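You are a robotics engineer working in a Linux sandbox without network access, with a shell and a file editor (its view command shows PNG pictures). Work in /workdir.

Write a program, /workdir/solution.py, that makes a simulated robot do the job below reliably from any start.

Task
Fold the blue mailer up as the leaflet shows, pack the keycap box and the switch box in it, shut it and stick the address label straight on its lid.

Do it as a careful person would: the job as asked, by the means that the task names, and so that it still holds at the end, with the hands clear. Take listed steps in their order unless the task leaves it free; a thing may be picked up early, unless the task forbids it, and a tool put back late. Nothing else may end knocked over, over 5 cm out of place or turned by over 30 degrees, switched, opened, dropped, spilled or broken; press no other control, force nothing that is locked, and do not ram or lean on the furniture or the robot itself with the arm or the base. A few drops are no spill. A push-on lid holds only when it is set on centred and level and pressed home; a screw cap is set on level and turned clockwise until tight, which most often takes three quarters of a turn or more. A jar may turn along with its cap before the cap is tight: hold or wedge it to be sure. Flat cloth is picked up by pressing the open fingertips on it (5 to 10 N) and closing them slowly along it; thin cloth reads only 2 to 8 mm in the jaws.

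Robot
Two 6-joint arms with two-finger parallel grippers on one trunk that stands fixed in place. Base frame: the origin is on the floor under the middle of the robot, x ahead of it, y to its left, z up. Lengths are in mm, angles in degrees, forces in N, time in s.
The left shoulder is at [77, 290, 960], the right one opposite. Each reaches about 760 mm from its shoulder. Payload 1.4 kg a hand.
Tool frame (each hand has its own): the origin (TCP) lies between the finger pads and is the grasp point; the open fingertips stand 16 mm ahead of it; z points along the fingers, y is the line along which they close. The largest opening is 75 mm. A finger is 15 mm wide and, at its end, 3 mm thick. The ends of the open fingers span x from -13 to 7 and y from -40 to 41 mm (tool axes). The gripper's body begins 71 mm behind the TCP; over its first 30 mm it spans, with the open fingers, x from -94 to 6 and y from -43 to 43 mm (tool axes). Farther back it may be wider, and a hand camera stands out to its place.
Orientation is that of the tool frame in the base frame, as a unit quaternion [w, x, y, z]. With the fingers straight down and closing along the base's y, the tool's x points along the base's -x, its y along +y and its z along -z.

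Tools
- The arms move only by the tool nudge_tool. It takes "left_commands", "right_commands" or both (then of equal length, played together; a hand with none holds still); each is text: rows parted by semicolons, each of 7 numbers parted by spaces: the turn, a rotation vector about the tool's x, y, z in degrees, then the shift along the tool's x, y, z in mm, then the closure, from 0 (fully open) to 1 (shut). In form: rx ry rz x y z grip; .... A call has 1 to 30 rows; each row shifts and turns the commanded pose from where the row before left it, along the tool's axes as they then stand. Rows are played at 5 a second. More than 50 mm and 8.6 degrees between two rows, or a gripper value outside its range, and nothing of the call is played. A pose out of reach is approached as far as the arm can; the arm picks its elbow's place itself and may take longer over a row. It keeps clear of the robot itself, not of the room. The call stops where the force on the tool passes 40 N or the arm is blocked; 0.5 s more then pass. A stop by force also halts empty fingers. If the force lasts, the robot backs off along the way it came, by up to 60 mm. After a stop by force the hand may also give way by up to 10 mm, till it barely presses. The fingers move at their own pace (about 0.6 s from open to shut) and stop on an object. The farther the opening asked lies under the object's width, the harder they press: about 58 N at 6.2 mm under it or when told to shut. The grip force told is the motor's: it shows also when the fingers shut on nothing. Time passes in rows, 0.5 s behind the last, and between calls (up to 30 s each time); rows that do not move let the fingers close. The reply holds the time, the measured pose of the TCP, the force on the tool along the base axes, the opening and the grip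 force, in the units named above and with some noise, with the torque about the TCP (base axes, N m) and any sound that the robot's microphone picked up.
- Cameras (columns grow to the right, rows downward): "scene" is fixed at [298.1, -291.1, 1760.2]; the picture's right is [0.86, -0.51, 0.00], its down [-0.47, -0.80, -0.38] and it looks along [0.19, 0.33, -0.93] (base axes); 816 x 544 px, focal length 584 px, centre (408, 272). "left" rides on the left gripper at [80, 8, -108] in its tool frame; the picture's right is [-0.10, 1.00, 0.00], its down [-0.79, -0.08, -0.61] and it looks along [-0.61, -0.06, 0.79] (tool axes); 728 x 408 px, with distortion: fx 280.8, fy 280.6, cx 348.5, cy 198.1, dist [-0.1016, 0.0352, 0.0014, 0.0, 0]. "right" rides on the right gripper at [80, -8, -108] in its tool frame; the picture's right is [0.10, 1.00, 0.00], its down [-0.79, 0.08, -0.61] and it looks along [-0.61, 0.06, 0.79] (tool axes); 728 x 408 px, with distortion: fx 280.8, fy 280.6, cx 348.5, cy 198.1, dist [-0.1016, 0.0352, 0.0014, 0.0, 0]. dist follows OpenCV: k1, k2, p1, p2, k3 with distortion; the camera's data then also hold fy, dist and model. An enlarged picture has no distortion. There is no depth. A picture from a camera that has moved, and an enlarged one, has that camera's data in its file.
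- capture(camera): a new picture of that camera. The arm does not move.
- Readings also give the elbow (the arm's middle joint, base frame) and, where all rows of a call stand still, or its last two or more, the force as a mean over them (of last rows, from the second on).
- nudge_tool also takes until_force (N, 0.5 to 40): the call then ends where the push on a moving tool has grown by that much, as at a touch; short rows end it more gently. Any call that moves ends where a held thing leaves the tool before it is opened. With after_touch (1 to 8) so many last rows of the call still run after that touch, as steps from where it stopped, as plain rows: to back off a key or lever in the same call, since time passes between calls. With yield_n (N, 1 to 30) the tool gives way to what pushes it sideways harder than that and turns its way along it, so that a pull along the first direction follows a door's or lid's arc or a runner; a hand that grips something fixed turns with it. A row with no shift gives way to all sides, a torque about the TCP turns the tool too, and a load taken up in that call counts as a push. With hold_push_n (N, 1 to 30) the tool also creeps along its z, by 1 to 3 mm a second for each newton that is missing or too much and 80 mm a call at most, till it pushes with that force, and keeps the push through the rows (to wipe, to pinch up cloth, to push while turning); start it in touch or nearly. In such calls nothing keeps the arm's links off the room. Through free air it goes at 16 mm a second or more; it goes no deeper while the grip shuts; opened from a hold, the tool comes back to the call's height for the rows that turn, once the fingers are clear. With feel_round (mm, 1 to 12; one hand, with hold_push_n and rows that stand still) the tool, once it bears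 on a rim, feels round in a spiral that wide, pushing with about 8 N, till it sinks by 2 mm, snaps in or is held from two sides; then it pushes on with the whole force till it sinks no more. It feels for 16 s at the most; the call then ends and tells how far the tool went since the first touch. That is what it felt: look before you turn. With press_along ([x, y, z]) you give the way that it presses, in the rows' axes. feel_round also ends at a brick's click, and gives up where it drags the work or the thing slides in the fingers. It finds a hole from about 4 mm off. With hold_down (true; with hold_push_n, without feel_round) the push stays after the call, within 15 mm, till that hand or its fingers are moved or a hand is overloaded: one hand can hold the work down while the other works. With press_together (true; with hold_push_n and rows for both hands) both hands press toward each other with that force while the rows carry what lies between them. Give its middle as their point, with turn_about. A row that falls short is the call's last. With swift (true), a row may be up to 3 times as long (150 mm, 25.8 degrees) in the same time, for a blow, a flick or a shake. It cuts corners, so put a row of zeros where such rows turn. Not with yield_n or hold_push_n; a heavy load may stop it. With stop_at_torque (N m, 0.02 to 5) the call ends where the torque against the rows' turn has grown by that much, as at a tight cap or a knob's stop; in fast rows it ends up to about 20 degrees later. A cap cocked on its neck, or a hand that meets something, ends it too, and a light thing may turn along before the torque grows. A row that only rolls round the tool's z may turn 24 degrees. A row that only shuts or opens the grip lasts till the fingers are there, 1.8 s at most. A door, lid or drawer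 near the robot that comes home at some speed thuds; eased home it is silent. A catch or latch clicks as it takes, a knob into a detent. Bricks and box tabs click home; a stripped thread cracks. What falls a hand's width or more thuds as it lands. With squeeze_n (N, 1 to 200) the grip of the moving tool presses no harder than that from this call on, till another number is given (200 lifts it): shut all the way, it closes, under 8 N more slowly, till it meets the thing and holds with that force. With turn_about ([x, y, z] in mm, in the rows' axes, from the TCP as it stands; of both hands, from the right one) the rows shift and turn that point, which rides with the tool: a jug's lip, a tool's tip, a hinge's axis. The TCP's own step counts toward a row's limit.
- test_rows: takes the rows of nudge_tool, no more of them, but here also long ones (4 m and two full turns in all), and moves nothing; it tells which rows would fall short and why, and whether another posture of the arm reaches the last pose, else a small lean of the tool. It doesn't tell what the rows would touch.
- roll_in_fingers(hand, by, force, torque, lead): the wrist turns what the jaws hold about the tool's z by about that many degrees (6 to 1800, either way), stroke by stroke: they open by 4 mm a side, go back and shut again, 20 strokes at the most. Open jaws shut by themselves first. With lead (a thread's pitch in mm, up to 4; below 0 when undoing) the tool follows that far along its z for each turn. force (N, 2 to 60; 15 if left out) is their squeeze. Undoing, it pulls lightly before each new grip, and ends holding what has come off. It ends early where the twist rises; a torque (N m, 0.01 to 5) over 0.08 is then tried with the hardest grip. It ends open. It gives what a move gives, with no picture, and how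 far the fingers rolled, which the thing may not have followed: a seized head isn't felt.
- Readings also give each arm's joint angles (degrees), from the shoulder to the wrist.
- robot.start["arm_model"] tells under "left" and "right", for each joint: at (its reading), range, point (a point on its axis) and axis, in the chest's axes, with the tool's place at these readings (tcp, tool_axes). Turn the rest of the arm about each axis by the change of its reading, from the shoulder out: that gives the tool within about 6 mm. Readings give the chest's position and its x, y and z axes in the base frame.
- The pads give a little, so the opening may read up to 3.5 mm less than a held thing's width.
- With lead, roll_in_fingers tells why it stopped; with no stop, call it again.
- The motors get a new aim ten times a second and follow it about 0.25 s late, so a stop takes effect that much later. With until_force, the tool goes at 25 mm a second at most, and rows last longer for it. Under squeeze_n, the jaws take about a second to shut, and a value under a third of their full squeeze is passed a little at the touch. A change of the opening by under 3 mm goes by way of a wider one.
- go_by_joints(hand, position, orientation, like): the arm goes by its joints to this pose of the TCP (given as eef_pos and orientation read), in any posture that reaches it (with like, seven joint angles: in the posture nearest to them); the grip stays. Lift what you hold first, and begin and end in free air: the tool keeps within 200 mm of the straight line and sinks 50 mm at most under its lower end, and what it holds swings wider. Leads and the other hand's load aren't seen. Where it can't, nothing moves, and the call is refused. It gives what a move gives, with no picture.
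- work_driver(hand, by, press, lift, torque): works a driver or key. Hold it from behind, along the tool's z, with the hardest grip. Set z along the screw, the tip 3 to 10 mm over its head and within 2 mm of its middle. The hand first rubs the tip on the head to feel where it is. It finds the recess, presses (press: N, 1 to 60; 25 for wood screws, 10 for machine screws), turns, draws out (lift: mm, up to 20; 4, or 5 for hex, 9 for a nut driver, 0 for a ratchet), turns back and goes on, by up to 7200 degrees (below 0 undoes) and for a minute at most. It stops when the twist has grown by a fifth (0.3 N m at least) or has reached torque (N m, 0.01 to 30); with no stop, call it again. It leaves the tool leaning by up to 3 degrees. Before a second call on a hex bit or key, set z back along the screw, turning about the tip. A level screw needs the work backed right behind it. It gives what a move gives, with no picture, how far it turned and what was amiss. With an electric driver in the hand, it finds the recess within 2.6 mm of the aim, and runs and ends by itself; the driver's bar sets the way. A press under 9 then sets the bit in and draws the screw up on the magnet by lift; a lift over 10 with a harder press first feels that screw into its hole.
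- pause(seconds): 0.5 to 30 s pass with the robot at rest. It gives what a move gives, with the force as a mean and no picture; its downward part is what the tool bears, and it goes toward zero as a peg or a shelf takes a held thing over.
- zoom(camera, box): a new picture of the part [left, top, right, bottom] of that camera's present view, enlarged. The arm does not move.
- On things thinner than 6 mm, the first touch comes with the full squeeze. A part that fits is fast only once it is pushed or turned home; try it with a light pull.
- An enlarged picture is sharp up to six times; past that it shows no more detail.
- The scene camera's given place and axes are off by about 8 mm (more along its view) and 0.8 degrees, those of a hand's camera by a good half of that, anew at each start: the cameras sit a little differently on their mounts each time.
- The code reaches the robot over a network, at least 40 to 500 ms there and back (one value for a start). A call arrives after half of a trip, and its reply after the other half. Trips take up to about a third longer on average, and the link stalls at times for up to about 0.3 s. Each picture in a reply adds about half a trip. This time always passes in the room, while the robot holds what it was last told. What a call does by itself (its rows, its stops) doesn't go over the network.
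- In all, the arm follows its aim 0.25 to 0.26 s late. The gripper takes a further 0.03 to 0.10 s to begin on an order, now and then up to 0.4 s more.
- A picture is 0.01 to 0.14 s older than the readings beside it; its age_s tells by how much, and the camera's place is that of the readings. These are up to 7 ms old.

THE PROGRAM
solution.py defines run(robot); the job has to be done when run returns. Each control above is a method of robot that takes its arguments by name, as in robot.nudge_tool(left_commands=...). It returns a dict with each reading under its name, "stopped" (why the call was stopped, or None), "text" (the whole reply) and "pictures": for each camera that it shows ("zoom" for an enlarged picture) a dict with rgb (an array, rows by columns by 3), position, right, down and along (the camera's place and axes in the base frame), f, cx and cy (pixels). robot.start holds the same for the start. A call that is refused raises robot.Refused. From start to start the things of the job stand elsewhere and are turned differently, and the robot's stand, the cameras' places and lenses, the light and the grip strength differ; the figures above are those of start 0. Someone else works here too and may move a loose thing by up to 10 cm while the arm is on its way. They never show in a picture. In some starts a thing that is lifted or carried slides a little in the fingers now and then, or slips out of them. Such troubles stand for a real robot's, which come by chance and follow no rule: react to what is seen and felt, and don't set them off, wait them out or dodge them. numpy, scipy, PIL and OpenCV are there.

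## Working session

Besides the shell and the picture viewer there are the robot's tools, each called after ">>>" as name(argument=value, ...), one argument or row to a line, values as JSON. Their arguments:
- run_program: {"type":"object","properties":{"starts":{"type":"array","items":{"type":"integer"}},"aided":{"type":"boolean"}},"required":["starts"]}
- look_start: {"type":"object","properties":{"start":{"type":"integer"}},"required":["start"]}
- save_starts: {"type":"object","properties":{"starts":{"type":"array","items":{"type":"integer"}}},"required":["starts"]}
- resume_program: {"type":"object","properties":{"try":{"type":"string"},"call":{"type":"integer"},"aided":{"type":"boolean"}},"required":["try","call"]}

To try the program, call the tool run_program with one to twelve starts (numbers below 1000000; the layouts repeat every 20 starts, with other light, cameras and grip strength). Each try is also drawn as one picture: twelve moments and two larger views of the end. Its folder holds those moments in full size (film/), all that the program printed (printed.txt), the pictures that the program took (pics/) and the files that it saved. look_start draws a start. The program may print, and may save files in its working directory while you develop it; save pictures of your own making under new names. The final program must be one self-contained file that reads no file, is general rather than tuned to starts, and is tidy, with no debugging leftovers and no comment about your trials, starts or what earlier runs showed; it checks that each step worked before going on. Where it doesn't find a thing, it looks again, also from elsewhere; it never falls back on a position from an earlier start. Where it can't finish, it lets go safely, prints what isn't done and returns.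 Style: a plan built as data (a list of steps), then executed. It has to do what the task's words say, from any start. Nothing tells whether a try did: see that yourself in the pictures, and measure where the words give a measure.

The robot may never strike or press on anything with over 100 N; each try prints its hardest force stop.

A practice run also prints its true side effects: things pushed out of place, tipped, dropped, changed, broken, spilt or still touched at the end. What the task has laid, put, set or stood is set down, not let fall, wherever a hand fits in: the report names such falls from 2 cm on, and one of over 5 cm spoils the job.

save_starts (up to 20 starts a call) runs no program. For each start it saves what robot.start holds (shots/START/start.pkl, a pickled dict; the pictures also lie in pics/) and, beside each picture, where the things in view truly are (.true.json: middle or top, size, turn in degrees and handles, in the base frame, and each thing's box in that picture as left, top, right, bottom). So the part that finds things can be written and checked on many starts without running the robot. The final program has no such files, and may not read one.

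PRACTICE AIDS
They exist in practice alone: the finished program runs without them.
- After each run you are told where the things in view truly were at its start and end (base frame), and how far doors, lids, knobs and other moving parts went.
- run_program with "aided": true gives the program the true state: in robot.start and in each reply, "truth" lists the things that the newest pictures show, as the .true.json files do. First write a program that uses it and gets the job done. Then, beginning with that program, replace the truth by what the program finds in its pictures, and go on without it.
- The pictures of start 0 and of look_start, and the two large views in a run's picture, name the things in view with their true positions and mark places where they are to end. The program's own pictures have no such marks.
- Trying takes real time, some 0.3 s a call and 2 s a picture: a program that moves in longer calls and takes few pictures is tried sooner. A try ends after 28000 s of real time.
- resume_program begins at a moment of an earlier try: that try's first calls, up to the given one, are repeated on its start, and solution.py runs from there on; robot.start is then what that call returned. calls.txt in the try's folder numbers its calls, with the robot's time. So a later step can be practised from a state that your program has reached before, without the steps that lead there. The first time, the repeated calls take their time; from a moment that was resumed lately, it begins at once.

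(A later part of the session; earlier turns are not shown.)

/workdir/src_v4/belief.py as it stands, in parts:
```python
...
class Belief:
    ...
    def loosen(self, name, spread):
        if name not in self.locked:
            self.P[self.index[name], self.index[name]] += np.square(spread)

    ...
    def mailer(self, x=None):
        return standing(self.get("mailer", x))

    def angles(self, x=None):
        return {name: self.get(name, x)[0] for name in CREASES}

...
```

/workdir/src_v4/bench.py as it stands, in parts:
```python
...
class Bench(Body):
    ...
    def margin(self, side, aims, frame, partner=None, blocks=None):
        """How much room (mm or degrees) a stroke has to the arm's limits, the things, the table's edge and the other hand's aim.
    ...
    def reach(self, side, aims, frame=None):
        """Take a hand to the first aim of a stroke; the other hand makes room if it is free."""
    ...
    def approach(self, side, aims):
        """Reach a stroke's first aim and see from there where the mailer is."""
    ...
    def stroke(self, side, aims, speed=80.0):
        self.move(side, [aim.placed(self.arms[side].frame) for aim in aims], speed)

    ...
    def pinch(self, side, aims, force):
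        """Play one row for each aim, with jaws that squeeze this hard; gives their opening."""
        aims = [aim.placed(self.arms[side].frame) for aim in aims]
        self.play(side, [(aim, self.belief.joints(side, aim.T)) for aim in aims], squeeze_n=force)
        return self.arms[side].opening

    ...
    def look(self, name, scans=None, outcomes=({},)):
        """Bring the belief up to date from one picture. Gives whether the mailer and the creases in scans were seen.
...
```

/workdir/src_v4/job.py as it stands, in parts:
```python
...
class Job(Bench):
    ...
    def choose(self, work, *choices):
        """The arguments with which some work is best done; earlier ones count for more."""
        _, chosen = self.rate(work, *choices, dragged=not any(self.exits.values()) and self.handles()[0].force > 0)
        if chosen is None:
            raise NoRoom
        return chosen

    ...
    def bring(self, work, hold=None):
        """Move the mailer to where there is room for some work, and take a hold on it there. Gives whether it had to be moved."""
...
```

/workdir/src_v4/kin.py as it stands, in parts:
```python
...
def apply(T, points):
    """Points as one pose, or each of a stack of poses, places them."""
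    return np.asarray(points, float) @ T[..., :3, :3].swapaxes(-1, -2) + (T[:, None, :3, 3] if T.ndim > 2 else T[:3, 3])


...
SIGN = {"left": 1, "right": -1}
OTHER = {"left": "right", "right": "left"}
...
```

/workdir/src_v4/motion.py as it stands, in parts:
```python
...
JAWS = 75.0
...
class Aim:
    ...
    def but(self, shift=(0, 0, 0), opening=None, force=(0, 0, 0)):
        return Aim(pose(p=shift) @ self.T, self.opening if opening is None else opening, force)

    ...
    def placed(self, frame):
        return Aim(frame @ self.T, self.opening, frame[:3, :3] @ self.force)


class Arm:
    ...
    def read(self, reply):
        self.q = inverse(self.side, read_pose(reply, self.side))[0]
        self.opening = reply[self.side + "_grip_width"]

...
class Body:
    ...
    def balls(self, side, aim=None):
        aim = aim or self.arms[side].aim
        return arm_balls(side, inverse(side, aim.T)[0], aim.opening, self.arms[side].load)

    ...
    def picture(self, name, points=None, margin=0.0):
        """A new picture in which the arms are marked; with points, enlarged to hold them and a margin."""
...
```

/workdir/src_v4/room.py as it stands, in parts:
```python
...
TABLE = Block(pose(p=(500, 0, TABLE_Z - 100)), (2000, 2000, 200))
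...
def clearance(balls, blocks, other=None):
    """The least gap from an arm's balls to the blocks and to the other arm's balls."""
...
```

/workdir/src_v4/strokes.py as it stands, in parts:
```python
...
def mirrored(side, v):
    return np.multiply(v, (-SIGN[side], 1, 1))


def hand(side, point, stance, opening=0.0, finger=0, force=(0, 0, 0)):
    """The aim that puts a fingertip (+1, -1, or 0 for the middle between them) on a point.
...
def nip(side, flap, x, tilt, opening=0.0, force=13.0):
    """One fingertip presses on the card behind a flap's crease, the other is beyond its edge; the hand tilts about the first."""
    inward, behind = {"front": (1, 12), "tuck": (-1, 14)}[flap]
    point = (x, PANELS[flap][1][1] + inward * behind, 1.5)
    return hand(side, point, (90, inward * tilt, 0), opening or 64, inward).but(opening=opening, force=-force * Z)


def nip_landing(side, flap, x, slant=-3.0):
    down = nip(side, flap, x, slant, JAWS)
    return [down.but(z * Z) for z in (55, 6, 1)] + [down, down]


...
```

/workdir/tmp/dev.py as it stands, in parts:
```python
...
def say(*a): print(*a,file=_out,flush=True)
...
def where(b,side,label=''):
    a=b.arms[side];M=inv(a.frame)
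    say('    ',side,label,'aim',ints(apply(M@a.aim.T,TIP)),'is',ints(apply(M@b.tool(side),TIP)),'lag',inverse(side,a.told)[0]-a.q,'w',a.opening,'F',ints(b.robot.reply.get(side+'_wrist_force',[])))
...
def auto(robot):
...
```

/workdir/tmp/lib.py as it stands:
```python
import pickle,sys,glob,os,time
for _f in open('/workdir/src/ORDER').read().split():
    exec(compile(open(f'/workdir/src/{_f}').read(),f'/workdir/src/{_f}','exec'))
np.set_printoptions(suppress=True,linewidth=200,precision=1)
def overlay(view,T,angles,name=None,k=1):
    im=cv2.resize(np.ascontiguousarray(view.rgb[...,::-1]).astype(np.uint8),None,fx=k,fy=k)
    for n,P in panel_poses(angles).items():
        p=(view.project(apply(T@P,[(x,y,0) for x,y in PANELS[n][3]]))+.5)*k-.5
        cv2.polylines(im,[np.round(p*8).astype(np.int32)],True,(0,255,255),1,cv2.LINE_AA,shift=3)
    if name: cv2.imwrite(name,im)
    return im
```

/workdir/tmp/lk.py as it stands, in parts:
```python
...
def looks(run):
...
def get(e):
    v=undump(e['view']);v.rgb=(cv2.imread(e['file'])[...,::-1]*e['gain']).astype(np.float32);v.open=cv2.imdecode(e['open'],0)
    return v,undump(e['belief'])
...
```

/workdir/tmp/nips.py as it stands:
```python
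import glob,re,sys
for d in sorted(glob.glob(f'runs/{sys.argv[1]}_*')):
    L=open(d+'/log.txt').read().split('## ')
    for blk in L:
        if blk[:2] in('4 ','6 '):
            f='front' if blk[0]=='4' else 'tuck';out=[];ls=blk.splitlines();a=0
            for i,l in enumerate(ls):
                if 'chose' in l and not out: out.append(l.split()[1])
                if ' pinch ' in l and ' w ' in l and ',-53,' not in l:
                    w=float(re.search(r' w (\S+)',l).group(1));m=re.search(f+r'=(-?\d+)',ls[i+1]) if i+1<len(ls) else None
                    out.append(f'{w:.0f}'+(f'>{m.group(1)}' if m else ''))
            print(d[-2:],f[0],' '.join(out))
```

```bash
cd /workdir && ls -d runs/10[6-9]* runs/11[0-2]*; ls runs/107*; for d in runs/106_* runs/107_* ; do echo == $d; grep -v "^  [0-9]* [lrs] " $d/log.txt | cut -c1-150 | head -42; done
```

```text
runs/106_start10
runs/107_start10
runs/108_start10
runs/109_start0
runs/109_start16
runs/109_start17
runs/109_start4
runs/110_start16
runs/111_start16
runs/112_start10
calls.txt
ck_12.key
ck_12.pkl
film
film.png
log.txt
looks.pkl
pics
printed.txt
solution.py
== runs/106_start10
## 12 fold the right side call 205 t 453.8 cpu 1
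   chose (57,)
     left pinch 212 aim -42,-53,30 is -41,-49,32 lag [-0.1 -0.2 -0.6  0.1 -0.3  0.1] w 2.5 F -1,0,0
   site 380,70,-95 8
   site 365,70,-89 9
   site 380,70,-96 7
     left pinch 227 aim -56,46,109 is -55,46,110 lag [ 0.1  0.8 -0.5 -0.1 -0.   0.6] w 2.4 F -0,1,1
   231 0 aim 219,-5,48 is 220,-6,46 w 0.0 RO=0 RT=1 RI=-0 RFE=-99 RBE=-99 front=86 back=91 366,69,755 -96.0 9
   233 1 aim 215,-5,28 is 216,-7,27 w 0.0 RO=0 RT=1 RI=-0 RFE=-99 RBE=-99 front=86 back=91 366,69,755 -96.0 9
   235 2 aim 178,-5,24 is 178,-1,25 w 0.0 RO=2 RT=1 RI=1 RFE=-99 RBE=-99 front=86 back=91 366,69,755 -96.0 9
   237 3 aim 176,-5,38 is 176,-3,36 w 0.0 RO=5 RT=2 RI=2 RFE=-99 RBE=-99 front=86 back=91 366,70,755 -96.0 9
   240 0 aim 158,-8,62 is 162,-6,57 w 0.0 RO=29 RT=9 RI=8 RFE=95 RBE=-99 front=88 back=89 363,67,744 -96.0 2
   242 1 aim 132,-8,84 is 137,-8,77 w 0.0 RO=50 RT=7 RI=6 RFE=95 RBE=87 front=88 back=89 363,67,743 -96.0 2
   244 2 aim 103,-8,96 is 115,-8,85 w 0.0 RO=67 RT=4 RI=2 RFE=95 RBE=88 front=87 back=89 363,67,743 -96.0 1
   247 0 aim 87,-8,96 is 114,-7,76 w 9.3 RO=65 RT=5 RI=5 RFE=95 RBE=88 front=86 back=91 368,73,742 -96.0 0
   249 1 aim 78,-8,87 is 117,-3,68 w 29.3 RO=59 RT=12 RI=12 RFE=95 RBE=88 front=86 back=91 374,80,742 -96.0 0
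   251 2 aim 69,-8,76 is 118,2,61 w 40.6 RO=52 RT=20 RI=16 RFE=95 RBE=87 front=86 back=91 380,87,742 -97.0 1
   253 3 aim 62,-8,62 is 117,6,52 w 45.3 RO=43 RT=36 RI=17 RFE=95 RBE=87 front=86 back=92 387,93,743 -98.0 1
   255 4 aim 61,-8,46 is 109,7,36 w 47.5 RO=32 RT=118 RI=3 RFE=96 RBE=96 front=86 back=91 386,90,743 -96.0 1
   257 5 aim 63,-8,33 is 97,6,30 w 40.9 RO=18 RT=132 RI=10 RFE=103 RBE=112 front=86 back=91 385,88,743 -96.0 1
   259 6 aim 68,-8,26 is 87,4,29 w 29.0 RO=15 RT=139 RI=10 RFE=110 RBE=121 front=86 back=91 384,85,742 -96.0 1
   261 7 aim 74,-8,23 is 84,4,28 w 17.2 RO=12 RT=142 RI=11 RFE=106 RBE=113 front=86 back=91 383,83,742 -96.0 1
   263 8 aim 72,16,18 is 74,22,26 w 22.1 RO=7 RT=151 RI=10 RFE=116 RBE=110 front=90 back=91 382,82,742 -95.0 1
TROUBLE 12 Trouble('stop') ['fold_side:if not self.press_home(side):', "ph:def ph(b,side): raise Trouble('stop')"]
  264 peek failed 374,69,-96 err -8,-13,-1 front=86/90 lid=1/11 RFE=96/116 RBE=87/111 RO=0/7 RT=0/151 RI=0/10
== runs/107_start10
## 12 fold the right side call 205 t 453.8 cpu 1
   chose (57,)
     left pinch 211 aim -42,-53,30 is -42,-52,31 lag [ 0.1 -0.5 -0.4  0.3  0.2 -0.2] w 2.5 F 1,0,1
   site 380,70,-95 8
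   site 365,70,-89 8
   site 380,70,-96 7
     left pinch 225 aim -56,46,109 is -56,46,109 lag [ 0.2  0.6 -0.6  0.4  0.4  0.3] w 2.0 F -2,0,-1
   233 0 aim 87,-8,96 is 115,-7,76 w 8.9 RO=65 RT=5 RI=5 RFE=95 RBE=88 front=86 back=91 lid=8 367,72,742 -96.0 0
   235 1 aim 78,-8,87 is 117,-3,68 w 29.0 RO=59 RT=12 RI=12 RFE=95 RBE=88 front=86 back=91 lid=9 373,80,742 -96.0 0
   237 2 aim 69,-8,76 is 117,2,62 w 40.3 RO=53 RT=19 RI=17 RFE=95 RBE=87 front=86 back=91 lid=10 380,88,743 -97.0 1
   239 3 aim 62,-8,62 is 116,8,53 w 44.7 RO=44 RT=34 RI=17 RFE=95 RBE=87 front=86 back=92 lid=12 389,96,744 -97.0 2
   241 4 aim 61,-8,46 is 106,9,37 w 46.7 RO=32 RT=116 RI=5 RFE=98 RBE=99 front=86 back=91 lid=12 387,92,743 -96.0 1
   243 5 aim 63,-8,33 is 73,19,53 w 40.2 RO=30 RT=113 RI=10 RFE=103 RBE=109 front=86 back=91 lid=11 386,90,743 -95.0 1
   245 6 aim 68,-8,26 is 67,23,56 w 28.7 RO=32 RT=113 RI=10 RFE=110 RBE=123 front=86 back=91 lid=11 386,90,743 -95.0 1
   247 7 aim 74,-8,23 is 72,24,54 w 16.9 RO=32 RT=113 RI=10 RFE=109 RBE=121 front=86 back=91 lid=11 386,89,743 -95.0 1
   249 8 aim 72,16,18 is 79,42,52 w 21.1 RO=31 RT=113 RI=10 RFE=108 RBE=120 front=86 back=91 lid=11 386,88,743 -95.0 1
     right pinch 250 aim 76,16,21 is 83,39,46 lag [ 0.5  1.   1.1  0.5 -6.2  0.1] w 0.3 F 2,-2,5
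     right pinch 251 aim 76,16,21 is 83,39,46 lag [ 0.6  1.   1.   0.6 -6.2  0.1] w 0.3 F 0,-1,5
     right pinch 253 aim 76,16,11 is 89,20,8 lag [ 0.5 -1.  -0.1  0.2 -1.5  0.4] w 0.3 F 0,-1,-1
     right pinch 255 aim 76,16,21 is 82,19,19 lag [ 0.3  0.4  0.2 -0.8 -0.4  0.4] w 0.0 F -0,-2,2
     right pinch 256 aim 76,16,21 is 82,19,19 lag [ 0.3  0.4  0.2 -0.8 -0.4  0.4] w 0.0 F -0,-2,1
     right pinch 258 aim 76,16,11 is 84,20,10 lag [ 0.4 -0.9  0.   0.7 -1.  -0.1] w 0.0 F -0,-1,-1
     right pinch 260 aim 76,16,21 is 76,21,23 lag [ 0.2  0.5  0.8 -0.6 -0.3 -0.2] w 0.0 F 0,-0,2
     right pinch 261 aim 76,16,21 is 76,21,23 lag [ 0.2  0.5  0.8 -0.5 -0.3 -0.1] w 0.0 F 0,0,2
     right pinch 263 aim 76,16,11 is 80,20,10 lag [ 0.3 -0.8  0.2  0.9 -0.4 -0.3] w 0.0 F 1,1,-2
     right pinch 265 aim 76,16,21 is 79,20,23 lag [ 0.3  0.9  0.2 -0.5 -0.2 -0. ] w 0.0 F -1,-2,2
     right pinch 266 aim 76,16,21 is 79,20,23 lag [ 0.3  0.9  0.2 -0.5 -0.2 -0. ] w 0.0 F -0,-2,2
TROUBLE 12 Trouble("the side's tab didn't click home") ['fold_side:raise Trouble("the side\'s tab didn\'t cli']
  268 peek failed 374,70,-95 err 0,-3,-0 front=86/82 lid=2/9 RFE=97/148 RBE=88/112 RT=0/154 RI=0/26
```

```bash
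cd /workdir && for d in $(ls -d runs/*); do n=$(sed -n '/^# ---- development helpers/,$p' $d/solution.py 2>/dev/null| grep -c "nip"); [ "$n" -gt 0 ] && echo -n "${d#runs/} "; done; echo; diff <(sed -n '/def bend_flap/,/def raise_front/p;/^def nip/,/^def front_push/p' runs/105_start10/solution.py) <(sed -n '/def bend_flap/,/def raise_front/p;/^def nip/,/^def front_push/p' solution.py); diff <(sed -n '/^STIFFNESS/,/def see_fingertips/p' runs/105_start10/solution.py) <(sed -n '/^STIFFNESS/,/def see_fingertips/p' solution.py) | head -50;  python3 tmp/nips.py 109
```

```text
036_start10 039_start10 040_start10 041_start10 042_start10 043_start10 044_start10 045_start10 046_start10 047_start10 048_start10 049_start10 050_start10 051_start10 052_start10 053_start10 054_start10 055_start10 056_start10 057_start10 058_start10 059_start10 060_start10 061_start10 062_start10 063_start10 064_start10 065_start10 066_start10 067_start10 068_start10 069_start10 070_start10 071_start10 072_start10 073_start10 074_start10 075_start10 090_start10 098_start0 098_start1 098_start10 098_start12 098_start13 098_start4 098_start5 098_start6 098_start7 098_start8 109_start0 109_start16 109_start17 109_start4 
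14c14
<     return [nip(side, flap, x, t) for t in [slant] * 6 + list(np.linspace(slant + 3, tilt, 12)) + [tilt] * 4]
---
>     return [nip(side, flap, x, t) for t in [slant] + list(np.arange(slant, tilt, 2.0)) + [tilt] * 4]
23c23
<         manners = itertools.cycle(((-3, 22), (-1.5, 14), (-3, 12), (-4.5, 22), (-1.5, 30), (0, 20)))
---
>         manners = itertools.cycle(((-2, 10), (-3, 13), (-1.5, 16), (-1, 8.5), (-4, 12), (-2.5, 22)))
29c29
<             if not count or self.site_for(work(tilt, x, side), stay=True).room < LEAST_ROOM:
---
>             if not count or self.site_for(work(tilt, x, side), stay=True).room < self.least_room:
15a16,19
> class Stopped(Trouble):
>     """An arm didn't play all its rows."""
> 
> 
51,52c55,56
<         """After a stop, the motors are told to stay where the arm is."""
<         self.told, self.aim = read_pose(reply, self.side), self.aim.but()
---
>         """After a stop, the motors are told to stay about where the arm is."""
>         self.told, self.aim, self.unsure = read_pose(reply, self.side), self.aim.but(), True
83a88,90
>     def lag(self, side):
>         return np.linalg.norm(apply(self.tool(side), TIP) - apply(self.arms[side].aim.T, TIP))
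> 
94c101
<         arm.told, arm.wanted, arm.sense = T, inverse(side, T)[0], np.zeros(6)
---
>         arm.told, arm.wanted, arm.sense, arm.unsure = T, inverse(side, T)[0], np.zeros(6), False
125c132,133
<                 arm.halt(reply)
---
>                 for halted in self.arms.values() if reply["stopped"] else [arm]:
>                     halted.halt(reply)
128c136
<                     raise Trouble(f"the {side} arm was stopped ({why})")
---
>                     raise Stopped(f"the {side} arm was stopped ({why})")
141c149
<         now = self.arms[side].aim
---
>         arm, now = self.arms[side], self.arms[side].aim
145c153
<                     self.arms[side].load, [TABLE] + TRUNK + blocks, self.balls(OTHER[side]))
---
>                     arm.load, [TABLE] + TRUNK + blocks, self.balls(OTHER[side]))
149a158,160
>         if arm.unsure:
>             self.reset(side, arm.told)
>             self.move(side, [aim], speed)
157c168
<             if np.linalg.norm(apply(self.tool(side), TIP) - apply(arm.aim.T, TIP)) < within:
---
>             if self.lag(side) < within:
t0 f (22,25,'left')
16 f (22,25,'left')
17 f (22,25,'right')
t4 f (22,-25,'left')
```

```bash
cd /workdir && sed -n '/^def stepwise(/,$p' runs/109_start0/solution.py | tail -n +8 | cut -c1-260; for d in runs/109_*; do echo == $d; grep -v "^  [0-9]* [lrs] \|site\|chose" $d/log.txt | cut -c1-190 | head -24; done
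```

```text
def _wrap2():
    reset=Body.reset
    def r2(b,side,T):
        a=b.arms[side]
        if b.robot.n>3: say('   RESET',b.robot.n,side,inverse(side,a.told)[0]-a.q)
        reset(b,side,T)
    Body.reset=r2
_wrap2()
def run(robot):
    global PINCH
    PINCH=0
    b=Job(Spy(robot));steps(b,0,3,1)
    for flap in('front','tuck'):
        def work(tilt, x, side):
            return [(side, nip_landing(side, flap, x)[::3] + [nip(side, flap, x, tilt)], None)]
        tilt, x, side = b.choose(work, (22,), (25, -25), SIGN)
        b.bring(work(tilt, x, side));b.approach(side, nip_landing(side, flap, x))
        out=[]
        for slant,ramp,sq in [(-3,r,s) for s in(5,7,9) for r in 'ABC']+[(-1,'B',7),(-1,'C',9)]:
            T={'A':[slant]*6,'B':list(np.linspace(slant,slant+5,8)),'C':[slant]*2}[ramp]
            T+=list(np.arange(T[-1]+2,14,2))+[14]*2
            landing,lev=nip_landing(side,flap,x,slant),[nip(side,flap,x,t) for t in T]
            try:
                b.reach(side,landing);b.stroke(side,landing,100)
                w=b.pinch(side,lev,sq);b.picture(side);a=b.robot.angles().get(flap,-9);w2=b.robot.reply.get(side+'_grip_width',-1)
            except Trouble as e: say('TROUBLE',e);w=a=-1
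            o=min(w+10,JAWS)
            b.stroke(side,[lev[-1].but(3*Z,o),lev[-1].but(15*Z,o),landing[0]],150)
            b.belief.loosen('mailer',(5,5,2));b.look(side)
            out.append(f'{slant}{ramp}{sq}:{w:.0f}/{a:.0f}/{b.angle(flap):.0f}')
        say('RES',flap,side,*out)
== runs/109_start0
## 0 find the mailer call 0 t 0 cpu 1
## 1 calibrate the left arm call 4 t 2.4 cpu 2
   RESET 5 left [-0.1  1.8 -3.1  1.8  0.6 -0.6]
## 2 calibrate the right arm call 20 t 24.8 cpu 3
   RESET 21 right [-0.3  2.  -3.1  1.1 -0.4 -0.4]
   RESET 30 right [ 0.   1.3 -1.4  1.2  0.5  0.6]
   RESET 34 right [-0.2 -1.4  0.8 -0.5 -0.4 -0.2]
   RESET 38 right [ 0.1  1.3 -0.9  0.5  0.4  0.5]
## 3 find the boxes and the label call 42 t 46.5 cpu 4
## 4 DONE call 43 t 46.5 cpu 5
RES front left -3A5:24/1/0 -3B5:22/0/0 -3C5:27/0/0 -3A7:49/0/0 -3B7:24/0/0 -3C7:15/0/0 -3A9:34/1/0 -3B9:19/0/0 -3C9:32/1/0 -1B7:26/1/0 -1C9:35/0/0
== runs/109_start16
## 0 find the mailer call 0 t 0 cpu 1
## 1 calibrate the left arm call 4 t 2.9 cpu 2
   RESET 5 left [-0.5  2.7 -3.4  0.4  0.4 -0.9]
## 2 calibrate the right arm call 20 t 28.3 cpu 3
   RESET 21 right [ 0.   2.  -1.8 -0.1  0.6 -0.1]
## 3 find the boxes and the label call 36 t 53.4 cpu 5
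## 4 DONE call 37 t 53.4 cpu 6
   RESET 46 left [ 0.5 -1.4  0.3 -0.4  0.7  0.6]
   ! 56 ['stopped in row 5 (left hand): the force on the tool passed its limit at 40 N (the readings are from after the stop); the commanded pose is now the measured one']
TROUBLE the left arm was stopped (stopped in row 5 (left hand): the force on the tool passed its limit at 40 N (the readings are from after the stop); the commanded pose is now the measured 
   RESET 77 left [-0.1  0.3 -1.2  1.3  0.9 -0.5]
RES front left -3A5:43/0/0 -3B5:34/1/0 -3C5:-1/-1/0 -3A7:28/1/0 -3B7:45/5/0 -3C7:63/26/0 -3A9:37/8/0 -3B9:60/24/0 -3C9:47/8/0 -1B7:43/9/0 -1C9:54/21/0
== runs/109_start17
## 0 find the mailer call 0 t 0 cpu 1
## 1 calibrate the left arm call 4 t 3.4 cpu 2
   RESET 5 left [ 0.2  1.5 -2.6  1.9  0.5 -0.3]
   RESET 10 left [-0.3 -0.5  0.7 -1.4  0.5  0.3]
   RESET 16 left [-0.2  1.5 -1.8  1.3 -0.7 -0.1]
## 2 calibrate the right arm call 24 t 35.2 cpu 3
   RESET 25 right [-0.1  1.1 -1.9  1.3  0.5 -0.5]
## 3 find the boxes and the label call 40 t 58.8 cpu 4
## 4 DONE call 41 t 58.8 cpu 5
   RESET 93 right [ 0.1 -1.4  0.8 -0.8  0.4  0.3]
RES front right -3A5:0/0/0 -3B5:42/0/0 -3C5:43/0/0 -3A7:61/18/0 -3B7:62/21/0 -3C7:54/22/0 -3A9:33/7/0 -3B9:52/23/0 -3C9:54/25/0 -1B7:54/22/0 -1C9:46/9/0
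== runs/109_start4
## 0 find the mailer call 0 t 0 cpu 1
## 1 calibrate the left arm call 4 t 3.8 cpu 2
   RESET 5 left [-0.2  1.3 -1.5  0.4  0.6 -0.5]
## 2 calibrate the right arm call 20 t 31.0 cpu 3
## 3 find the boxes and the label call 34 t 53.0 cpu 4
## 4 DONE call 35 t 53.0 cpu 5
   RESET 36 left [-0.3  2.2 -2.8  0.6  0.7  0.3]
   RESET 70 left [ 0.1  1.  -1.8  1.4  0.5  0.5]
   RESET 78 left [-0.  -1.4  0.6  0.3  0.5  0.3]
RES front left -3A5:34/0/0 -3B5:38/0/0 -3C5:44/0/0 -3A7:32/1/0 -3B7:64/18/0 -3C7:60/20/0 -3A9:58/18/0 -3B9:12/6/0 -3C9:57/21/0 -1B7:60/20/0 -1C9:54/20/0
   RESET 118 left [ 0.1  1.3 -1.3  0.8 -0.5 -0.4]
   RESET 128 left [-0.4  1.5 -1.9  1.2 -0.9 -0.7]
   RESET 166 left [-0.3 -0.2  1.5 -0.4 -0.7 -0.5]
   RESET 180 left [ 0.4 -1.6  0.8 -0.8  0.4  0.4]
RES tuck left -3A5:40/0/0 -3B5:40/0/0 -3C5:30/0/0 -3A7:36/0/0 -3B7:21/1/0 -3C7:21/1/0 -3A9:35/1/0 -3B9:52/17/0 -3C9:54/3/0 -1B7:59/18/0 -1C9:62/19/0
```

```bash
cd /workdir && cat tmp/lk.py; cat > tmp/r.py <<'E'
def tipview(b,side,finger_point,w=14,cam=None):
    b.picture(cam or side,np.array([finger_point]),w)
def run(robot):
    global PINCH
    PINCH=0
    b,i=auto(robot)
    flap='front'
    def work(tilt, x, side):
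        return [(side, nip_landing(side, flap, x)[::3] + [nip(side, flap, x, tilt)], None)]
    tilt, x, side = b.choose(work, (22,), (25, -25), SIGN)
    b.bring(work(tilt, x, side));b.approach(side, nip_landing(side, flap, x))
    o=OTHER[side]
    aims=[hand(o,(xx,-107,z),(az,0,lean),JAWS) for xx in(60,80) for z in (25,40) for az in(90,75) for lean in(55,48,40)]
    aims=[a for a in aims if b.margin(o,[a],b.belief.mailer(),nip(side,flap,x,0))>0 and clearance(b.balls(o,a.placed(b.belief.mailer())),[TABLE])>5]
    say('view aims',len(aims))
    if aims: b.reach(o,aims[:1]);b.exits[o]=[(0,0,0)]
    for slant,sq in ((-3,7),(-3,10)):
        landing=nip_landing(side,flap,x,slant)
        b.reach(side,landing);b.stroke(side,landing,100)
        P=apply(b.belief.mailer(),mirrored(side,(x,-108,3)))
        def shot(l):
            tipview(b,side,P);a=b.robot.angles().get(flap,-9)
            if aims: tipview(b,side,P,cam=o)
            where(b,side,f'{b.robot.n} {l} flap {a:.1f}')
        shot('landed')
        for t in (slant,0,3,6):
            b.pinch(side,[nip(side,flap,x,t)]*2,sq);shot(t)
        b.stroke(side,[nip(side,flap,x,6).but(15*Z,75),landing[0]],150)
        b.belief.loosen('mailer',(5,5,2));b.look(side)
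E
./mk tmp/r.py
```

```text
# python3 tmp/lk.py run:call[,call..] ...  -> tmp/a.png  (belief before in yellow, after refit in green; RAW=1 none)
exec(open('/workdir/tmp/lib.py').read());import gzip
CLS={k:globals()[k] for k in('Block','Clutter','Job','Arm','Aim','Belief','View','Fit')}
def undump(o):
    if isinstance(o,tuple) and len(o)==3 and isinstance(o[0],str) and o[0]=='@':
        c=CLS[o[1]];x=c.__new__(c);x.__dict__.update({k:undump(v) for k,v in o[2].items()});return x
    if isinstance(o,dict): return {k:undump(v) for k,v in o.items()}
    if isinstance(o,list): return [undump(v) for v in o]
    return o
def rdir(run): a,b=run.split('_');return f'/workdir/runs/{int(a):03d}_start{b}'
def ck(run,n): return undump(pickle.load(gzip.open(f'{rdir(run)}/ck_{n}.pkl'))[1])
def looks(run):
    d=rdir(run);f=open(d+'/looks.pkl','rb');out=[]
    while True:
        try: out.append(pickle.load(f))
        except Exception: break
    pics=sorted(p for p in glob.glob(d+'/pics/*.png') if not os.path.basename(p).startswith('000'))[-len(out):]
    res={}
    for e,p in zip(out,pics): e['file']=p;res[e['n']]=e
    return res
def get(e):
    v=undump(e['view']);v.rgb=(cv2.imread(e['file'])[...,::-1]*e['gain']).astype(np.float32);v.open=cv2.imdecode(e['open'],0)
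    return v,undump(e['belief'])
def draw(im,v,B,col):
    T=inv(B.camera(v)())@B.mailer()
    for n,P in panel_poses(B.angles()).items():
        p=v.project(apply(T@P,[(x,y,0) for x,y in PANELS[n][3]]));cv2.polylines(im,[np.round(p*8).astype(np.int32)],True,col,1,cv2.LINE_AA,shift=3)
def montage(ims,w=520,cols=3):
    h=int(w*.6);ims=[cv2.resize(i,(w,h),interpolation=cv2.INTER_AREA) for i in ims];cols=min(cols,len(ims))
    while len(ims)%cols: ims.append(ims[0]*0)
    cv2.imwrite('/workdir/tmp/a.png',np.vstack([np.hstack(ims[i:i+cols]) for i in range(0,len(ims),cols)]))
if __name__=='__main__' and sys.argv[0].endswith('lk.py'):
    ims=[]
    for a in sys.argv[1:]:
        run,calls=a.split(':');E=looks(run);K=list(E)
        for c in calls.split(','):
            ks=[K[int(c)]] if c[0]=='-' else [k for k in K if int(c.split('-')[0])<=k<=int(c.split('-')[-1])]
            for k in ks:
                v,B=get(E[k]);im=np.ascontiguousarray(v.rgb[...,::-1].clip(0,255)).astype(np.uint8)
                if not os.environ.get('RAW'):
                    im[v.open==0]//=2;draw(im,v,B,(0,255,255))
                    if os.environ.get('FIT') and B.see_mailer(v): draw(im,v,B,(0,255,0))
                cv2.putText(im,f'{run}:{k}',(5,22),0,.7,(255,255,255),2);ims.append(im)
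    montage(ims,int(os.environ.get('W',520)),int(os.environ.get('C',3)))
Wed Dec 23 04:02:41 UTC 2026
```

>>> resume_program(
  try="119_start20",
  call=33,
  aided=true,
)

```text
start 20: the program crashed; ended at 57 s after 10 calls; force stops 0; side effects: none; picture: runs/120_start20/film.png
truly, at the start (base frame, mm): blue mailer middle [442.0, 79.0, 741.0], turned -122.0 degrees; keycap box middle [621.0, 276.0, 748.0], turned -135.0 degrees; blue mailer inside top [445.0, 77.0, 743.0], turned -122.0 degrees; switch box middle [464.0, -206.0, 748.0], turned -98.0 degrees; address label middle [579.0, -156.0, 815.0], turned -110.0 degrees; blue mailer front wall middle [375.0, 121.0, 741.0], turned to 0.0 degrees (shut 90.0, open 0.0); blue mailer left front ear middle [429.0, 204.0, 741.0], turned to -0.0 degrees (shut 90.0, open 0.0); blue mailer left outer wall middle [500.0, 171.0, 741.0], turned to -0.0 degrees (shut 90.0, open 0.0); blue mailer right front ear middle [323.0, 37.0, 741.0], turned to -0.0 degrees (shut 90.0, open 0.0); blue mailer left wall top middle [517.0, 198.0, 741.0], turned to -0.0 degrees (shut 90.0, open 0.0); blue mailer left inner wall middle [534.0, 224.0, 741.0], turned to -0.0 degrees (shut 90.0, open 0.0); blue mailer right outer wall middle [383.0, -13.0, 741.0], turned to -0.0 degrees (shut 90.0, open 0.0); blue mailer left back ear middle [560.0, 121.0, 741.0], turned to 0.0 degrees (shut 90.0, open 0.0); blue mailer back wall middle [508.0, 37.0, 741.0], turned to -0.0 degrees (shut 90.0, open 0.0); blue mailer right wall top middle [366.0, -40.0, 741.0], turned to -0.0 degrees (shut 90.0, open 0.0); red plug middle [443.0, 414.0, 748.0], turned 90.0 degrees
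truly, at the end (base frame, mm): blue mailer middle [442.0, 81.0, 742.0], turned -122.0 degrees; keycap box middle [621.0, 276.0, 748.0], turned -135.0 degrees; blue mailer inside top [445.0, 79.0, 743.0], turned -122.0 degrees; switch box middle [464.0, -206.0, 748.0], turned -98.0 degrees; address label middle [579.0, -156.0, 815.0], turned -110.0 degrees; blue mailer right front ear middle [323.0, 40.0, 742.0], turned to -0.0 degrees (shut 90.0, open 0.0); blue mailer front wall middle [376.0, 124.0, 742.0], turned to 0.0 degrees (shut 90.0, open 0.0); blue mailer right outer wall middle [383.0, -11.0, 742.0], turned to 0.0 degrees (shut 90.0, open 0.0); blue mailer right wall top middle [366.0, -37.0, 742.0], turned to -0.0 degrees (shut 90.0, open 0.0); blue mailer right inner wall middle [350.0, -64.0, 742.0], turned to -0.0 degrees (shut 90.0, open 0.0); blue mailer right back ear middle [454.0, -44.0, 742.0], turned to 0.0 degrees (shut 90.0, open 0.0); blue mailer left front ear middle [430.0, 206.0, 742.0], turned to -0.0 degrees (shut 90.0, open 0.0); blue mailer back wall middle [509.0, 39.0, 742.0], turned to 0.0 degrees (shut 90.0, open 0.0); blue mailer left outer wall middle [501.0, 173.0, 742.0], turned to 0.0 degrees (shut 90.0, open 0.0); blue mailer left wall top middle [518.0, 200.0, 742.0], turned to -0.0 degrees (shut 90.0, open 0.0); blue mailer right lid wing middle [526.0, -78.0, 742.0], turned to 0.0 degrees (shut 90.0, open 0.0)
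truly, parts that move: blue mailer front wall turns from 90 (shut) to 0 (open) degrees: 0 at the start, 0 to 0 on the way, 0 at the end; blue mailer left front ear turns from 90 (shut) to 0 (open) degrees: -0 at the start, -0 to -0 on the way, -0 at the end; blue mailer left outer wall turns from 90 (shut) to 0 (open) degrees: -0 at the start, -0 to -0 on the way, 0 at the end; blue mailer right front ear turns from 90 (shut) to 0 (open) degrees: -0 at the start, -0 to -0 on the way, -0 at the end; blue mailer left wall top turns from 90 (shut) to 0 (open) degrees: -0 at the start, -0 to -0 on the way, -0 at the end; blue mailer left inner wall turns from 90 (shut) to 0 (open) degrees: -0 at the start, -0 to -0 on the way, -0 at the end; blue mailer right outer wall turns from 90 (shut) to 0 (open) degrees: -0 at the start, -0 to -0 on the way, 0 at the end; blue mailer left back ear turns from 90 (shut) to 0 (open) degrees: 0 at the start, 0 to 0 on the way, 0 at the end
Traceback (most recent call last):
  File "solution.py", line 2519, in run
    b.reach(side,landing);b.stroke(side,landing,100)
    ~~~~~~~^^^^^^^^^^^^^^
  File "solution.py", line 1446, in reach
    self.travel(side, aims[0], self.blocks())
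    ~~~~~~~~~~~^^^^^^^^^^^^^^^^^^^^^^^^^^^^^^
  File "solution.py", line 1012, in travel
    raise Trouble(f"the {side} hand can't get there")
<run_path>.Trouble: the left hand can't get there
```

```bash
cd /workdir && cat runs/120*/log.txt; sed -i 's/b.reach(side,landing);b.stroke/b.arms[side].frame=b.belief.mailer();b.stroke/; s/for xx in(60,80)/for xx in(85,110)/' tmp/r.py; ./mk tmp/r.py
```

```text
   chose (22,25,'left')
  34 l 95-0 437,76,-122 err -5,-3,0 
   site 440,85,-122 16
  37 s 204-0 437,78,-122 err -5,-3,0 
  40 l 97-0 437,78,-122 err -5,-3,0 
view aims 2
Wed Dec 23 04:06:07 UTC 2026
```

>>> resume_program(
  try="119_start20",
  call=33,
  aided=true,
)

```text
start 20: the program ran to its end; ended at 86 s after 45 calls; force stops 0; side effects: none; picture: runs/121_start20/film.png
truly, at the start (base frame, mm): blue mailer middle [442.0, 79.0, 741.0], turned -122.0 degrees; keycap box middle [621.0, 276.0, 748.0], turned -135.0 degrees; blue mailer inside top [445.0, 77.0, 743.0], turned -122.0 degrees; switch box middle [464.0, -206.0, 748.0], turned -98.0 degrees; address label middle [579.0, -156.0, 815.0], turned -110.0 degrees; blue mailer front wall middle [375.0, 121.0, 741.0], turned to 0.0 degrees (shut 90.0, open 0.0); blue mailer left front ear middle [429.0, 204.0, 741.0], turned to -0.0 degrees (shut 90.0, open 0.0); blue mailer left outer wall middle [500.0, 171.0, 741.0], turned to -0.0 degrees (shut 90.0, open 0.0); blue mailer right front ear middle [323.0, 37.0, 741.0], turned to -0.0 degrees (shut 90.0, open 0.0); blue mailer left wall top middle [517.0, 198.0, 741.0], turned to -0.0 degrees (shut 90.0, open 0.0); blue mailer left inner wall middle [534.0, 224.0, 741.0], turned to -0.0 degrees (shut 90.0, open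 0.0); blue mailer right outer wall middle [383.0, -13.0, 741.0], turned to -0.0 degrees (shut 90.0, open 0.0); blue mailer left back ear middle [560.0, 121.0, 741.0], turned to 0.0 degrees (shut 90.0, open 0.0); blue mailer back wall middle [508.0, 37.0, 741.0], turned to -0.0 degrees (shut 90.0, open 0.0); blue mailer right wall top middle [366.0, -40.0, 741.0], turned to -0.0 degrees (shut 90.0, open 0.0); red plug middle [443.0, 414.0, 748.0], turned 90.0 degrees
truly, at the end (base frame, mm): blue mailer middle [440.0, 85.0, 742.0], turned -122.0 degrees; keycap box middle [621.0, 276.0, 748.0], turned -135.0 degrees; blue mailer inside top [444.0, 82.0, 743.0], turned -122.0 degrees; switch box middle [464.0, -206.0, 748.0], turned -98.0 degrees; address label middle [579.0, -156.0, 815.0], turned -110.0 degrees; blue mailer right front ear middle [322.0, 43.0, 742.0], turned to 0.0 degrees (shut 90.0, open 0.0); blue mailer front wall middle [374.0, 127.0, 742.0], turned to 0.0 degrees (shut 90.0, open 0.0); blue mailer left front ear middle [428.0, 210.0, 742.0], turned to 0.0 degrees (shut 90.0, open 0.0); blue mailer right outer wall middle [382.0, -7.0, 742.0], turned to 0.0 degrees (shut 90.0, open 0.0); blue mailer right wall top middle [365.0, -34.0, 742.0], turned to 0.0 degrees (shut 90.0, open 0.0); blue mailer right inner wall middle [348.0, -60.0, 742.0], turned to -0.0 degrees (shut 90.0, open 0.0); blue mailer left outer wall middle [499.0, 177.0, 742.0], turned to 0.1 degrees (shut 90.0, open 0.0); blue mailer left wall top middle [516.0, 203.0, 742.0], turned to -0.0 degrees (shut 90.0, open 0.0); blue mailer back wall middle [507.0, 42.0, 742.0], turned to 0.0 degrees (shut 90.0, open 0.0); blue mailer left inner wall middle [532.0, 230.0, 742.0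], turned to -0.0 degrees (shut 90.0, open 0.0); blue mailer left back ear middle [559.0, 126.0, 742.0], turned to 0.0 degrees (shut 90.0, open 0.0)
truly, parts that move: blue mailer front wall turns from 90 (shut) to 0 (open) degrees: 0 at the start, 0 to 10.6 on the way, 0 at the end; blue mailer left front ear turns from 90 (shut) to 0 (open) degrees: -0 at the start, -0 to -0 on the way, 0 at the end; blue mailer left outer wall turns from 90 (shut) to 0 (open) degrees: -0 at the start, -0 to 0.1 on the way, 0.1 at the end; blue mailer right front ear turns from 90 (shut) to 0 (open) degrees: -0 at the start, -0 to -0 on the way, 0 at the end; blue mailer left wall top turns from 90 (shut) to 0 (open) degrees: -0 at the start, -0 to -0 on the way, -0 at the end; blue mailer left inner wall turns from 90 (shut) to 0 (open) degrees: -0 at the start, -0 to -0 on the way, -0 at the end; blue mailer right outer wall turns from 90 (shut) to 0 (open) degrees: -0 at the start, -0 to -0 on the way, 0 at the end; blue mailer left back ear turns from 90 (shut) to 0 (open) degrees: 0 at the start, 0 to 0 on the way, 0 at the end
```

```bash
cd /workdir; cat runs/121*/log.txt; RAW=1 W=320 C=4 python3 tmp/lk.py 121_20:42-58,61-76
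```

```text
   chose (22,25,'left')
  34 l 98-0 437,76,-122 err -5,-3,0 
   site 440,85,-122 16
  37 s 208-0 438,80,-122 err -5,-3,1 
  40 l 100-0 438,80,-122 err -5,-3,1 
view aims 7
     left 46 landed flap 0.0 aim -25,-76,-0 is -21,-80,-3 lag [ 0.1  3.6  2.6  1.4 -2.2  0.4] w 74.8 F 
     left 49 -3 flap 0.5 aim -25,-70,-0 is -20,-78,-3 lag [ 0.   3.5  1.9  1.3 -2.2  0.3] w 64.6 F 
     left 52 0 flap 3.8 aim -25,-70,2 is -21,-77,-1 lag [ 0.   3.7  1.4  1.  -2.5 -0.2] w 64.6 F 
     left 55 3 flap 6.9 aim -25,-70,3 is -21,-77,1 lag [-0.1  3.9  1.1  0.4 -2.6 -0.3] w 64.5 F 
     left 58 6 flap 10.3 aim -25,-70,5 is -21,-76,2 lag [-0.2  4.   0.7 -0.1 -2.6 -0.5] w 63.9 F 
  60 l 92-0 437,81,-122 err -4,-3,0 
     left 63 landed flap 0.0 aim -25,-76,-0 is -22,-80,-4 lag [-0.   3.5  2.4  2.  -2.1  0.4] w 74.6 F 
     left 66 -3 flap 0.1 aim -25,-70,-0 is -22,-77,-3 lag [-0.   3.6  1.3  2.3 -2.1  0.2] w 63.6 F 
     left 69 0 flap 3.6 aim -25,-71,2 is -22,-77,-2 lag [-0.2  3.5  1.4  1.2 -2.6 -0.2] w 63.3 F 
     left 72 3 flap 7.0 aim -25,-70,3 is -23,-77,0 lag [-0.2  3.6  1.2  0.4 -3.  -0.8] w 63.2 F 
     left 75 6 flap 10.6 aim -25,-70,5 is -23,-76,2 lag [-0.2  3.5  1.2 -0.6 -3.1 -0.9] w 63.0 F 
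  77 l 91-0 435,82,-122 err -5,-3,0 
```

View /workdir/tmp/a.png

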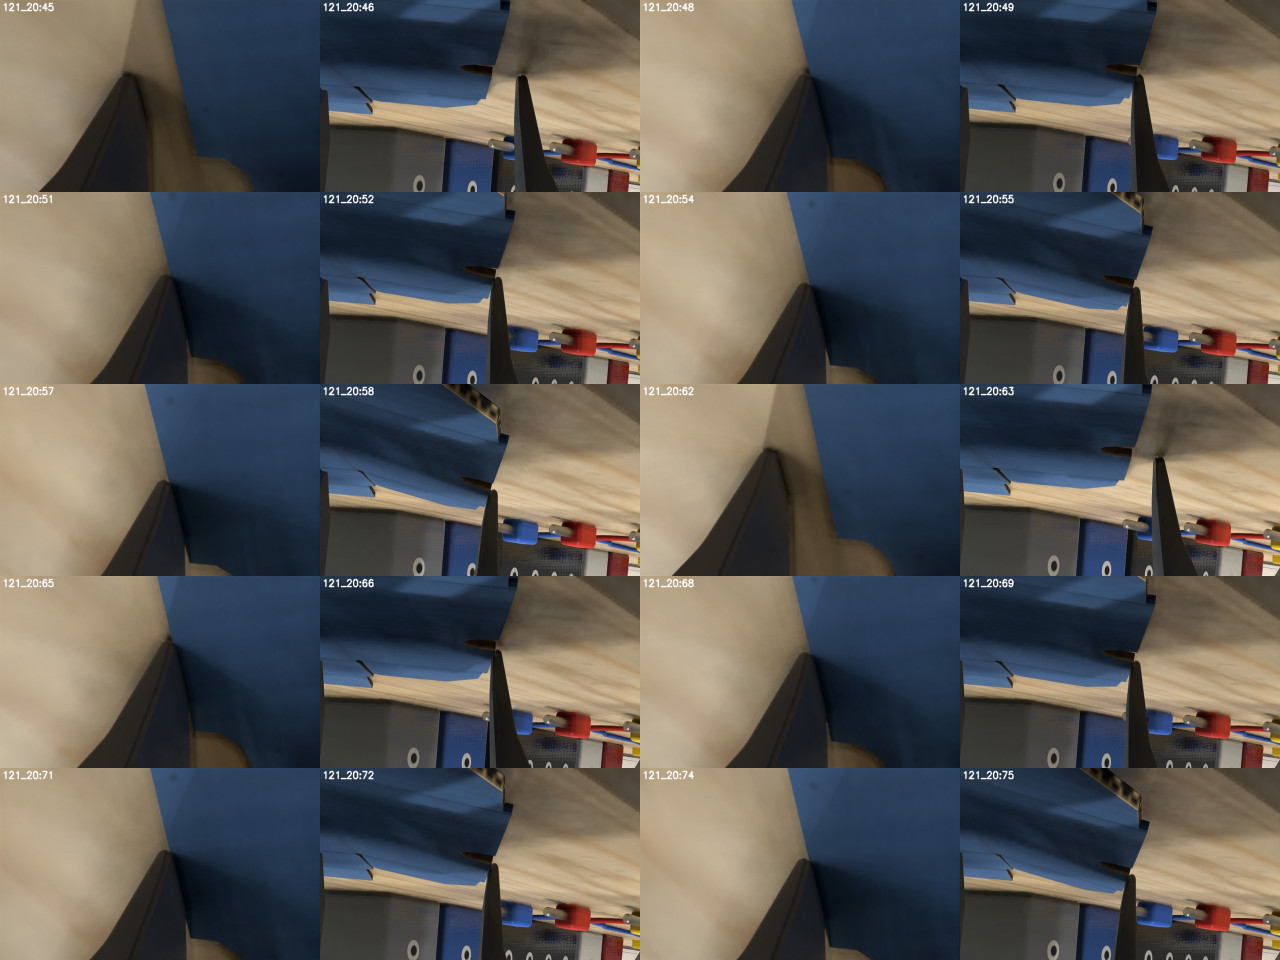

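```bash
cd /workdir && cat > tmp/r.py <<'E'
def run(robot):
    global PINCH
    PINCH=0
    b,i=auto(robot)
    for flap in('front','tuck'):
        def work(tilt, x, side):
            return [(side, nip_landing(side, flap, x)[::3] + [nip(side, flap, x, tilt)], None)]
        tilt, x, side = b.choose(work, (22,), (25, -25), SIGN)
        b.bring(work(tilt, x, side));b.approach(side, nip_landing(side, flap, x))
        for mode,sq in [('C',10),('S',10),('T',10),('C',7),('T',7),('S',13),('T',13),('S',7),('S',17)]:
            slant=-3
            landing=nip_landing(side,flap,x,slant)
            b.arms[side].frame=b.belief.mailer();b.stroke(side,landing,100);out=[]
            for T in {'S':[[t]*2 for t in(-3,1,5,8,11)],'T':[[-3]*2,[-1,1,3,5,7,9,11]],'C':[[-3,-3,-1,1,3,5,7,9,11]]}[mode]:
                w=b.pinch(side,[nip(side,flap,x,t) for t in T],sq);r=b.robot.reply;F=r[side+'_wrist_force'][2];g=r[side+'_grip_force']
                b.picture(side);out.append(f"{T[-1]}:{w:.1f}/{b.robot.angles().get(flap,-9):.0f}(F{F:.0f},g{g:.0f})")
                if w<45: break
            b.stroke(side,[nip(side,flap,x,T[-1]).but(3*Z,min(w+10,75)),nip(side,flap,x,T[-1]).but(15*Z,75),landing[0]],150)
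            b.belief.loosen('mailer',(5,5,2));b.look(side)
            say('RES',flap,mode,sq,*out,'rest',round(b.robot.angles().get(flap,-9),1))
E
./mk tmp/r.py
```

```text
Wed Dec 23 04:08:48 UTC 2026
```

>>> resume_program(
  try="119_start20",
  call=33,
  aided=true,
)

```text
start 20: the program crashed; ended at 144 s after 84 calls; force stops 0; side effects: post box is still touched; picture: runs/122_start20/film.png
truly, at the start (base frame, mm): blue mailer middle [442.0, 79.0, 741.0], turned -122.0 degrees; keycap box middle [621.0, 276.0, 748.0], turned -135.0 degrees; blue mailer inside top [445.0, 77.0, 743.0], turned -122.0 degrees; switch box middle [464.0, -206.0, 748.0], turned -98.0 degrees; address label middle [579.0, -156.0, 815.0], turned -110.0 degrees; blue mailer front wall middle [375.0, 121.0, 741.0], turned to 0.0 degrees (shut 90.0, open 0.0); blue mailer left front ear middle [429.0, 204.0, 741.0], turned to -0.0 degrees (shut 90.0, open 0.0); blue mailer left outer wall middle [500.0, 171.0, 741.0], turned to -0.0 degrees (shut 90.0, open 0.0); blue mailer right front ear middle [323.0, 37.0, 741.0], turned to -0.0 degrees (shut 90.0, open 0.0); blue mailer left wall top middle [517.0, 198.0, 741.0], turned to -0.0 degrees (shut 90.0, open 0.0); blue mailer left inner wall middle [534.0, 224.0, 741.0], turned to -0.0 degrees (shut 90.0, open 0.0); blue mailer right outer wall middle [383.0, -13.0, 741.0], turned to -0.0 degrees (shut 90.0, open 0.0); blue mailer left back ear middle [560.0, 121.0, 741.0], turned to 0.0 degrees (shut 90.0, open 0.0); blue mailer back wall middle [508.0, 37.0, 741.0], turned to -0.0 degrees (shut 90.0, open 0.0); blue mailer right wall top middle [366.0, -40.0, 741.0], turned to -0.0 degrees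 (shut 90.0, open 0.0); red plug middle [443.0, 414.0, 748.0], turned 90.0 degrees
truly, at the end (base frame, mm): blue mailer middle [369.0, 156.0, 741.0], turned -124.0 degrees; keycap box middle [621.0, 276.0, 748.0], turned -135.0 degrees; blue mailer inside top [372.0, 154.0, 743.0], turned -124.0 degrees; switch box middle [464.0, -206.0, 748.0], turned -98.0 degrees; address label middle [579.0, -156.0, 815.0], turned -110.0 degrees; blue mailer front wall middle [304.0, 200.0, 742.0], turned to 0.1 degrees (shut 90.0, open 0.0); blue mailer left front ear middle [360.0, 282.0, 742.0], turned to 0.2 degrees (shut 90.0, open 0.0); blue mailer left outer wall middle [430.0, 246.0, 742.0], turned to 0.0 degrees (shut 90.0, open 0.0); blue mailer right front ear middle [249.0, 118.0, 742.0], turned to 0.0 degrees (shut 90.0, open 0.0); blue mailer back wall middle [434.0, 112.0, 742.0], turned to 0.0 degrees (shut 90.0, open 0.0); blue mailer left wall top middle [448.0, 273.0, 742.0], turned to -0.0 degrees (shut 90.0, open 0.0); blue mailer right outer wall middle [307.0, 66.0, 741.0], turned to -0.0 degrees (shut 90.0, open 0.0); blue mailer left back ear middle [489.0, 194.0, 742.0], turned to 0.0 degrees (shut 90.0, open 0.0); blue mailer left inner wall middle [466.0, 298.0, 742.0], turned to 0.0 degrees (shut 90.0, open 0.0); blue mailer right wall top middle [289.0, 40.0, 741.0], turned to 0.0 degrees (shut 90.0, open 0.0); blue mailer right back ear middle [377.0, 31.0, 742.0], turned to 0.3 degrees (shut 90.0, open 0.0)
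truly, parts that move: blue mailer front wall turns from 90 (shut) to 0 (open) degrees: 0 at the start, 0 to 9.6 on the way, 0.1 at the end; blue mailer left front ear turns from 90 (shut) to 0 (open) degrees: -0 at the start, -0 to 0.2 on the way, 0.2 at the end; blue mailer left outer wall turns from 90 (shut) to 0 (open) degrees: -0 at the start, -0 to 0.3 on the way, 0 at the end; blue mailer right front ear turns from 90 (shut) to 0 (open) degrees: -0 at the start, -0 to -0 on the way, 0 at the end; blue mailer left wall top turns from 90 (shut) to 0 (open) degrees: -0 at the start, -0 to -0 on the way, -0 at the end; blue mailer left inner wall turns from 90 (shut) to 0 (open) degrees: -0 at the start, -0 to -0 on the way, 0 at the end; blue mailer right outer wall turns from 90 (shut) to 0 (open) degrees: -0 at the start, -0 to 0.6 on the way, -0 at the end; blue mailer left back ear turns from 90 (shut) to 0 (open) degrees: 0 at the start, 0 to 0 on the way, 0 at the end
Traceback (most recent call last):
  File "solution.py", line 2509, in run
    b.bring(work(tilt, x, side));b.approach(side, nip_landing(side, flap, x))
    ~~~~~~~^^^^^^^^^^^^^^^^^^^^^
  File "solution.py", line 1828, in bring
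    self.shift(work, site.place)
    ~~~~~~~~~~^^^^^^^^^^^^^^^^^^
  File "solution.py", line 1813, in shift
    return move(handle, work)
  File "solution.py", line 1805, in move
    self.carry(handle.side, work + [(handle.side, handle.way, None)])
    ~~~~~~~~~~^^^^^^^^^^^^^^^^^^^^^^^^^^^^^^^^^^^^^^^^^^^^^^^^^^^^^^^
  File "solution.py", line 1548, in carry
    raise NoRoom
<run_path>.NoRoom: there is no room on the table for this
```

```bash
cd /workdir; grep RES runs/122*/log.txt
```

```text
RES front C 10 11:40.3/0(F8,g0) rest 0.1
RES front S 10 -3:60.2/1(F14,g9) 1:60.1/5(F14,g9) 5:60.1/10(F14,g8) 8:45.3/0(F12,g0) 11:20.7/0(F11,g0) rest 0.1
RES front T 10 -3:62.3/0(F13,g7) 11:34.1/1(F12,g0) rest 1.1
RES front C 7 11:39.8/1(F7,g0) rest 1.1
RES front T 7 -3:62.7/1(F12,g0) 11:31.1/0(F10,g0) rest 0.1
RES front S 13 -3:64.9/0(F12,g9) 1:64.4/5(F11,g8) 5:52.2/0(F10,g0) 8:30.5/0(F8,g0) rest 0.1
RES front T 13 -3:58.7/0(F11,g6) 11:17.5/0(F7,g0) rest 0.0
RES front S 7 -3:62.0/1(F11,g8) 1:62.0/4(F14,g7) 5:36.1/0(F12,g0) rest 0.1
RES front S 17 -3:59.1/1(F9,g5) 1:41.3/0(F12,g0) rest 0.0
```

```bash
cd /workdir && python3 - <<'E'
exec(open('/workdir/tmp/lk.py').read())
E=looks('121_20');ims=[]
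for k,(cx,cy) in ((46,(.63,.40)),(49,(.55,.40)),(58,(.54,.55)),(45,(.41,.42))):
    im=cv2.imread(E[k]['file']);h,w=im.shape[:2];x,y=int(cx*w),int(cy*h)
    c=im[y-45:y+75,x-60:x+60];c=(255*(c/255.)**.55).astype(np.uint8);ims.append(cv2.resize(c,(320,320),interpolation=cv2.INTER_CUBIC))
cv2.imwrite('/workdir/tmp/a.png',np.hstack(ims))
E
```

```text
(no output)
```

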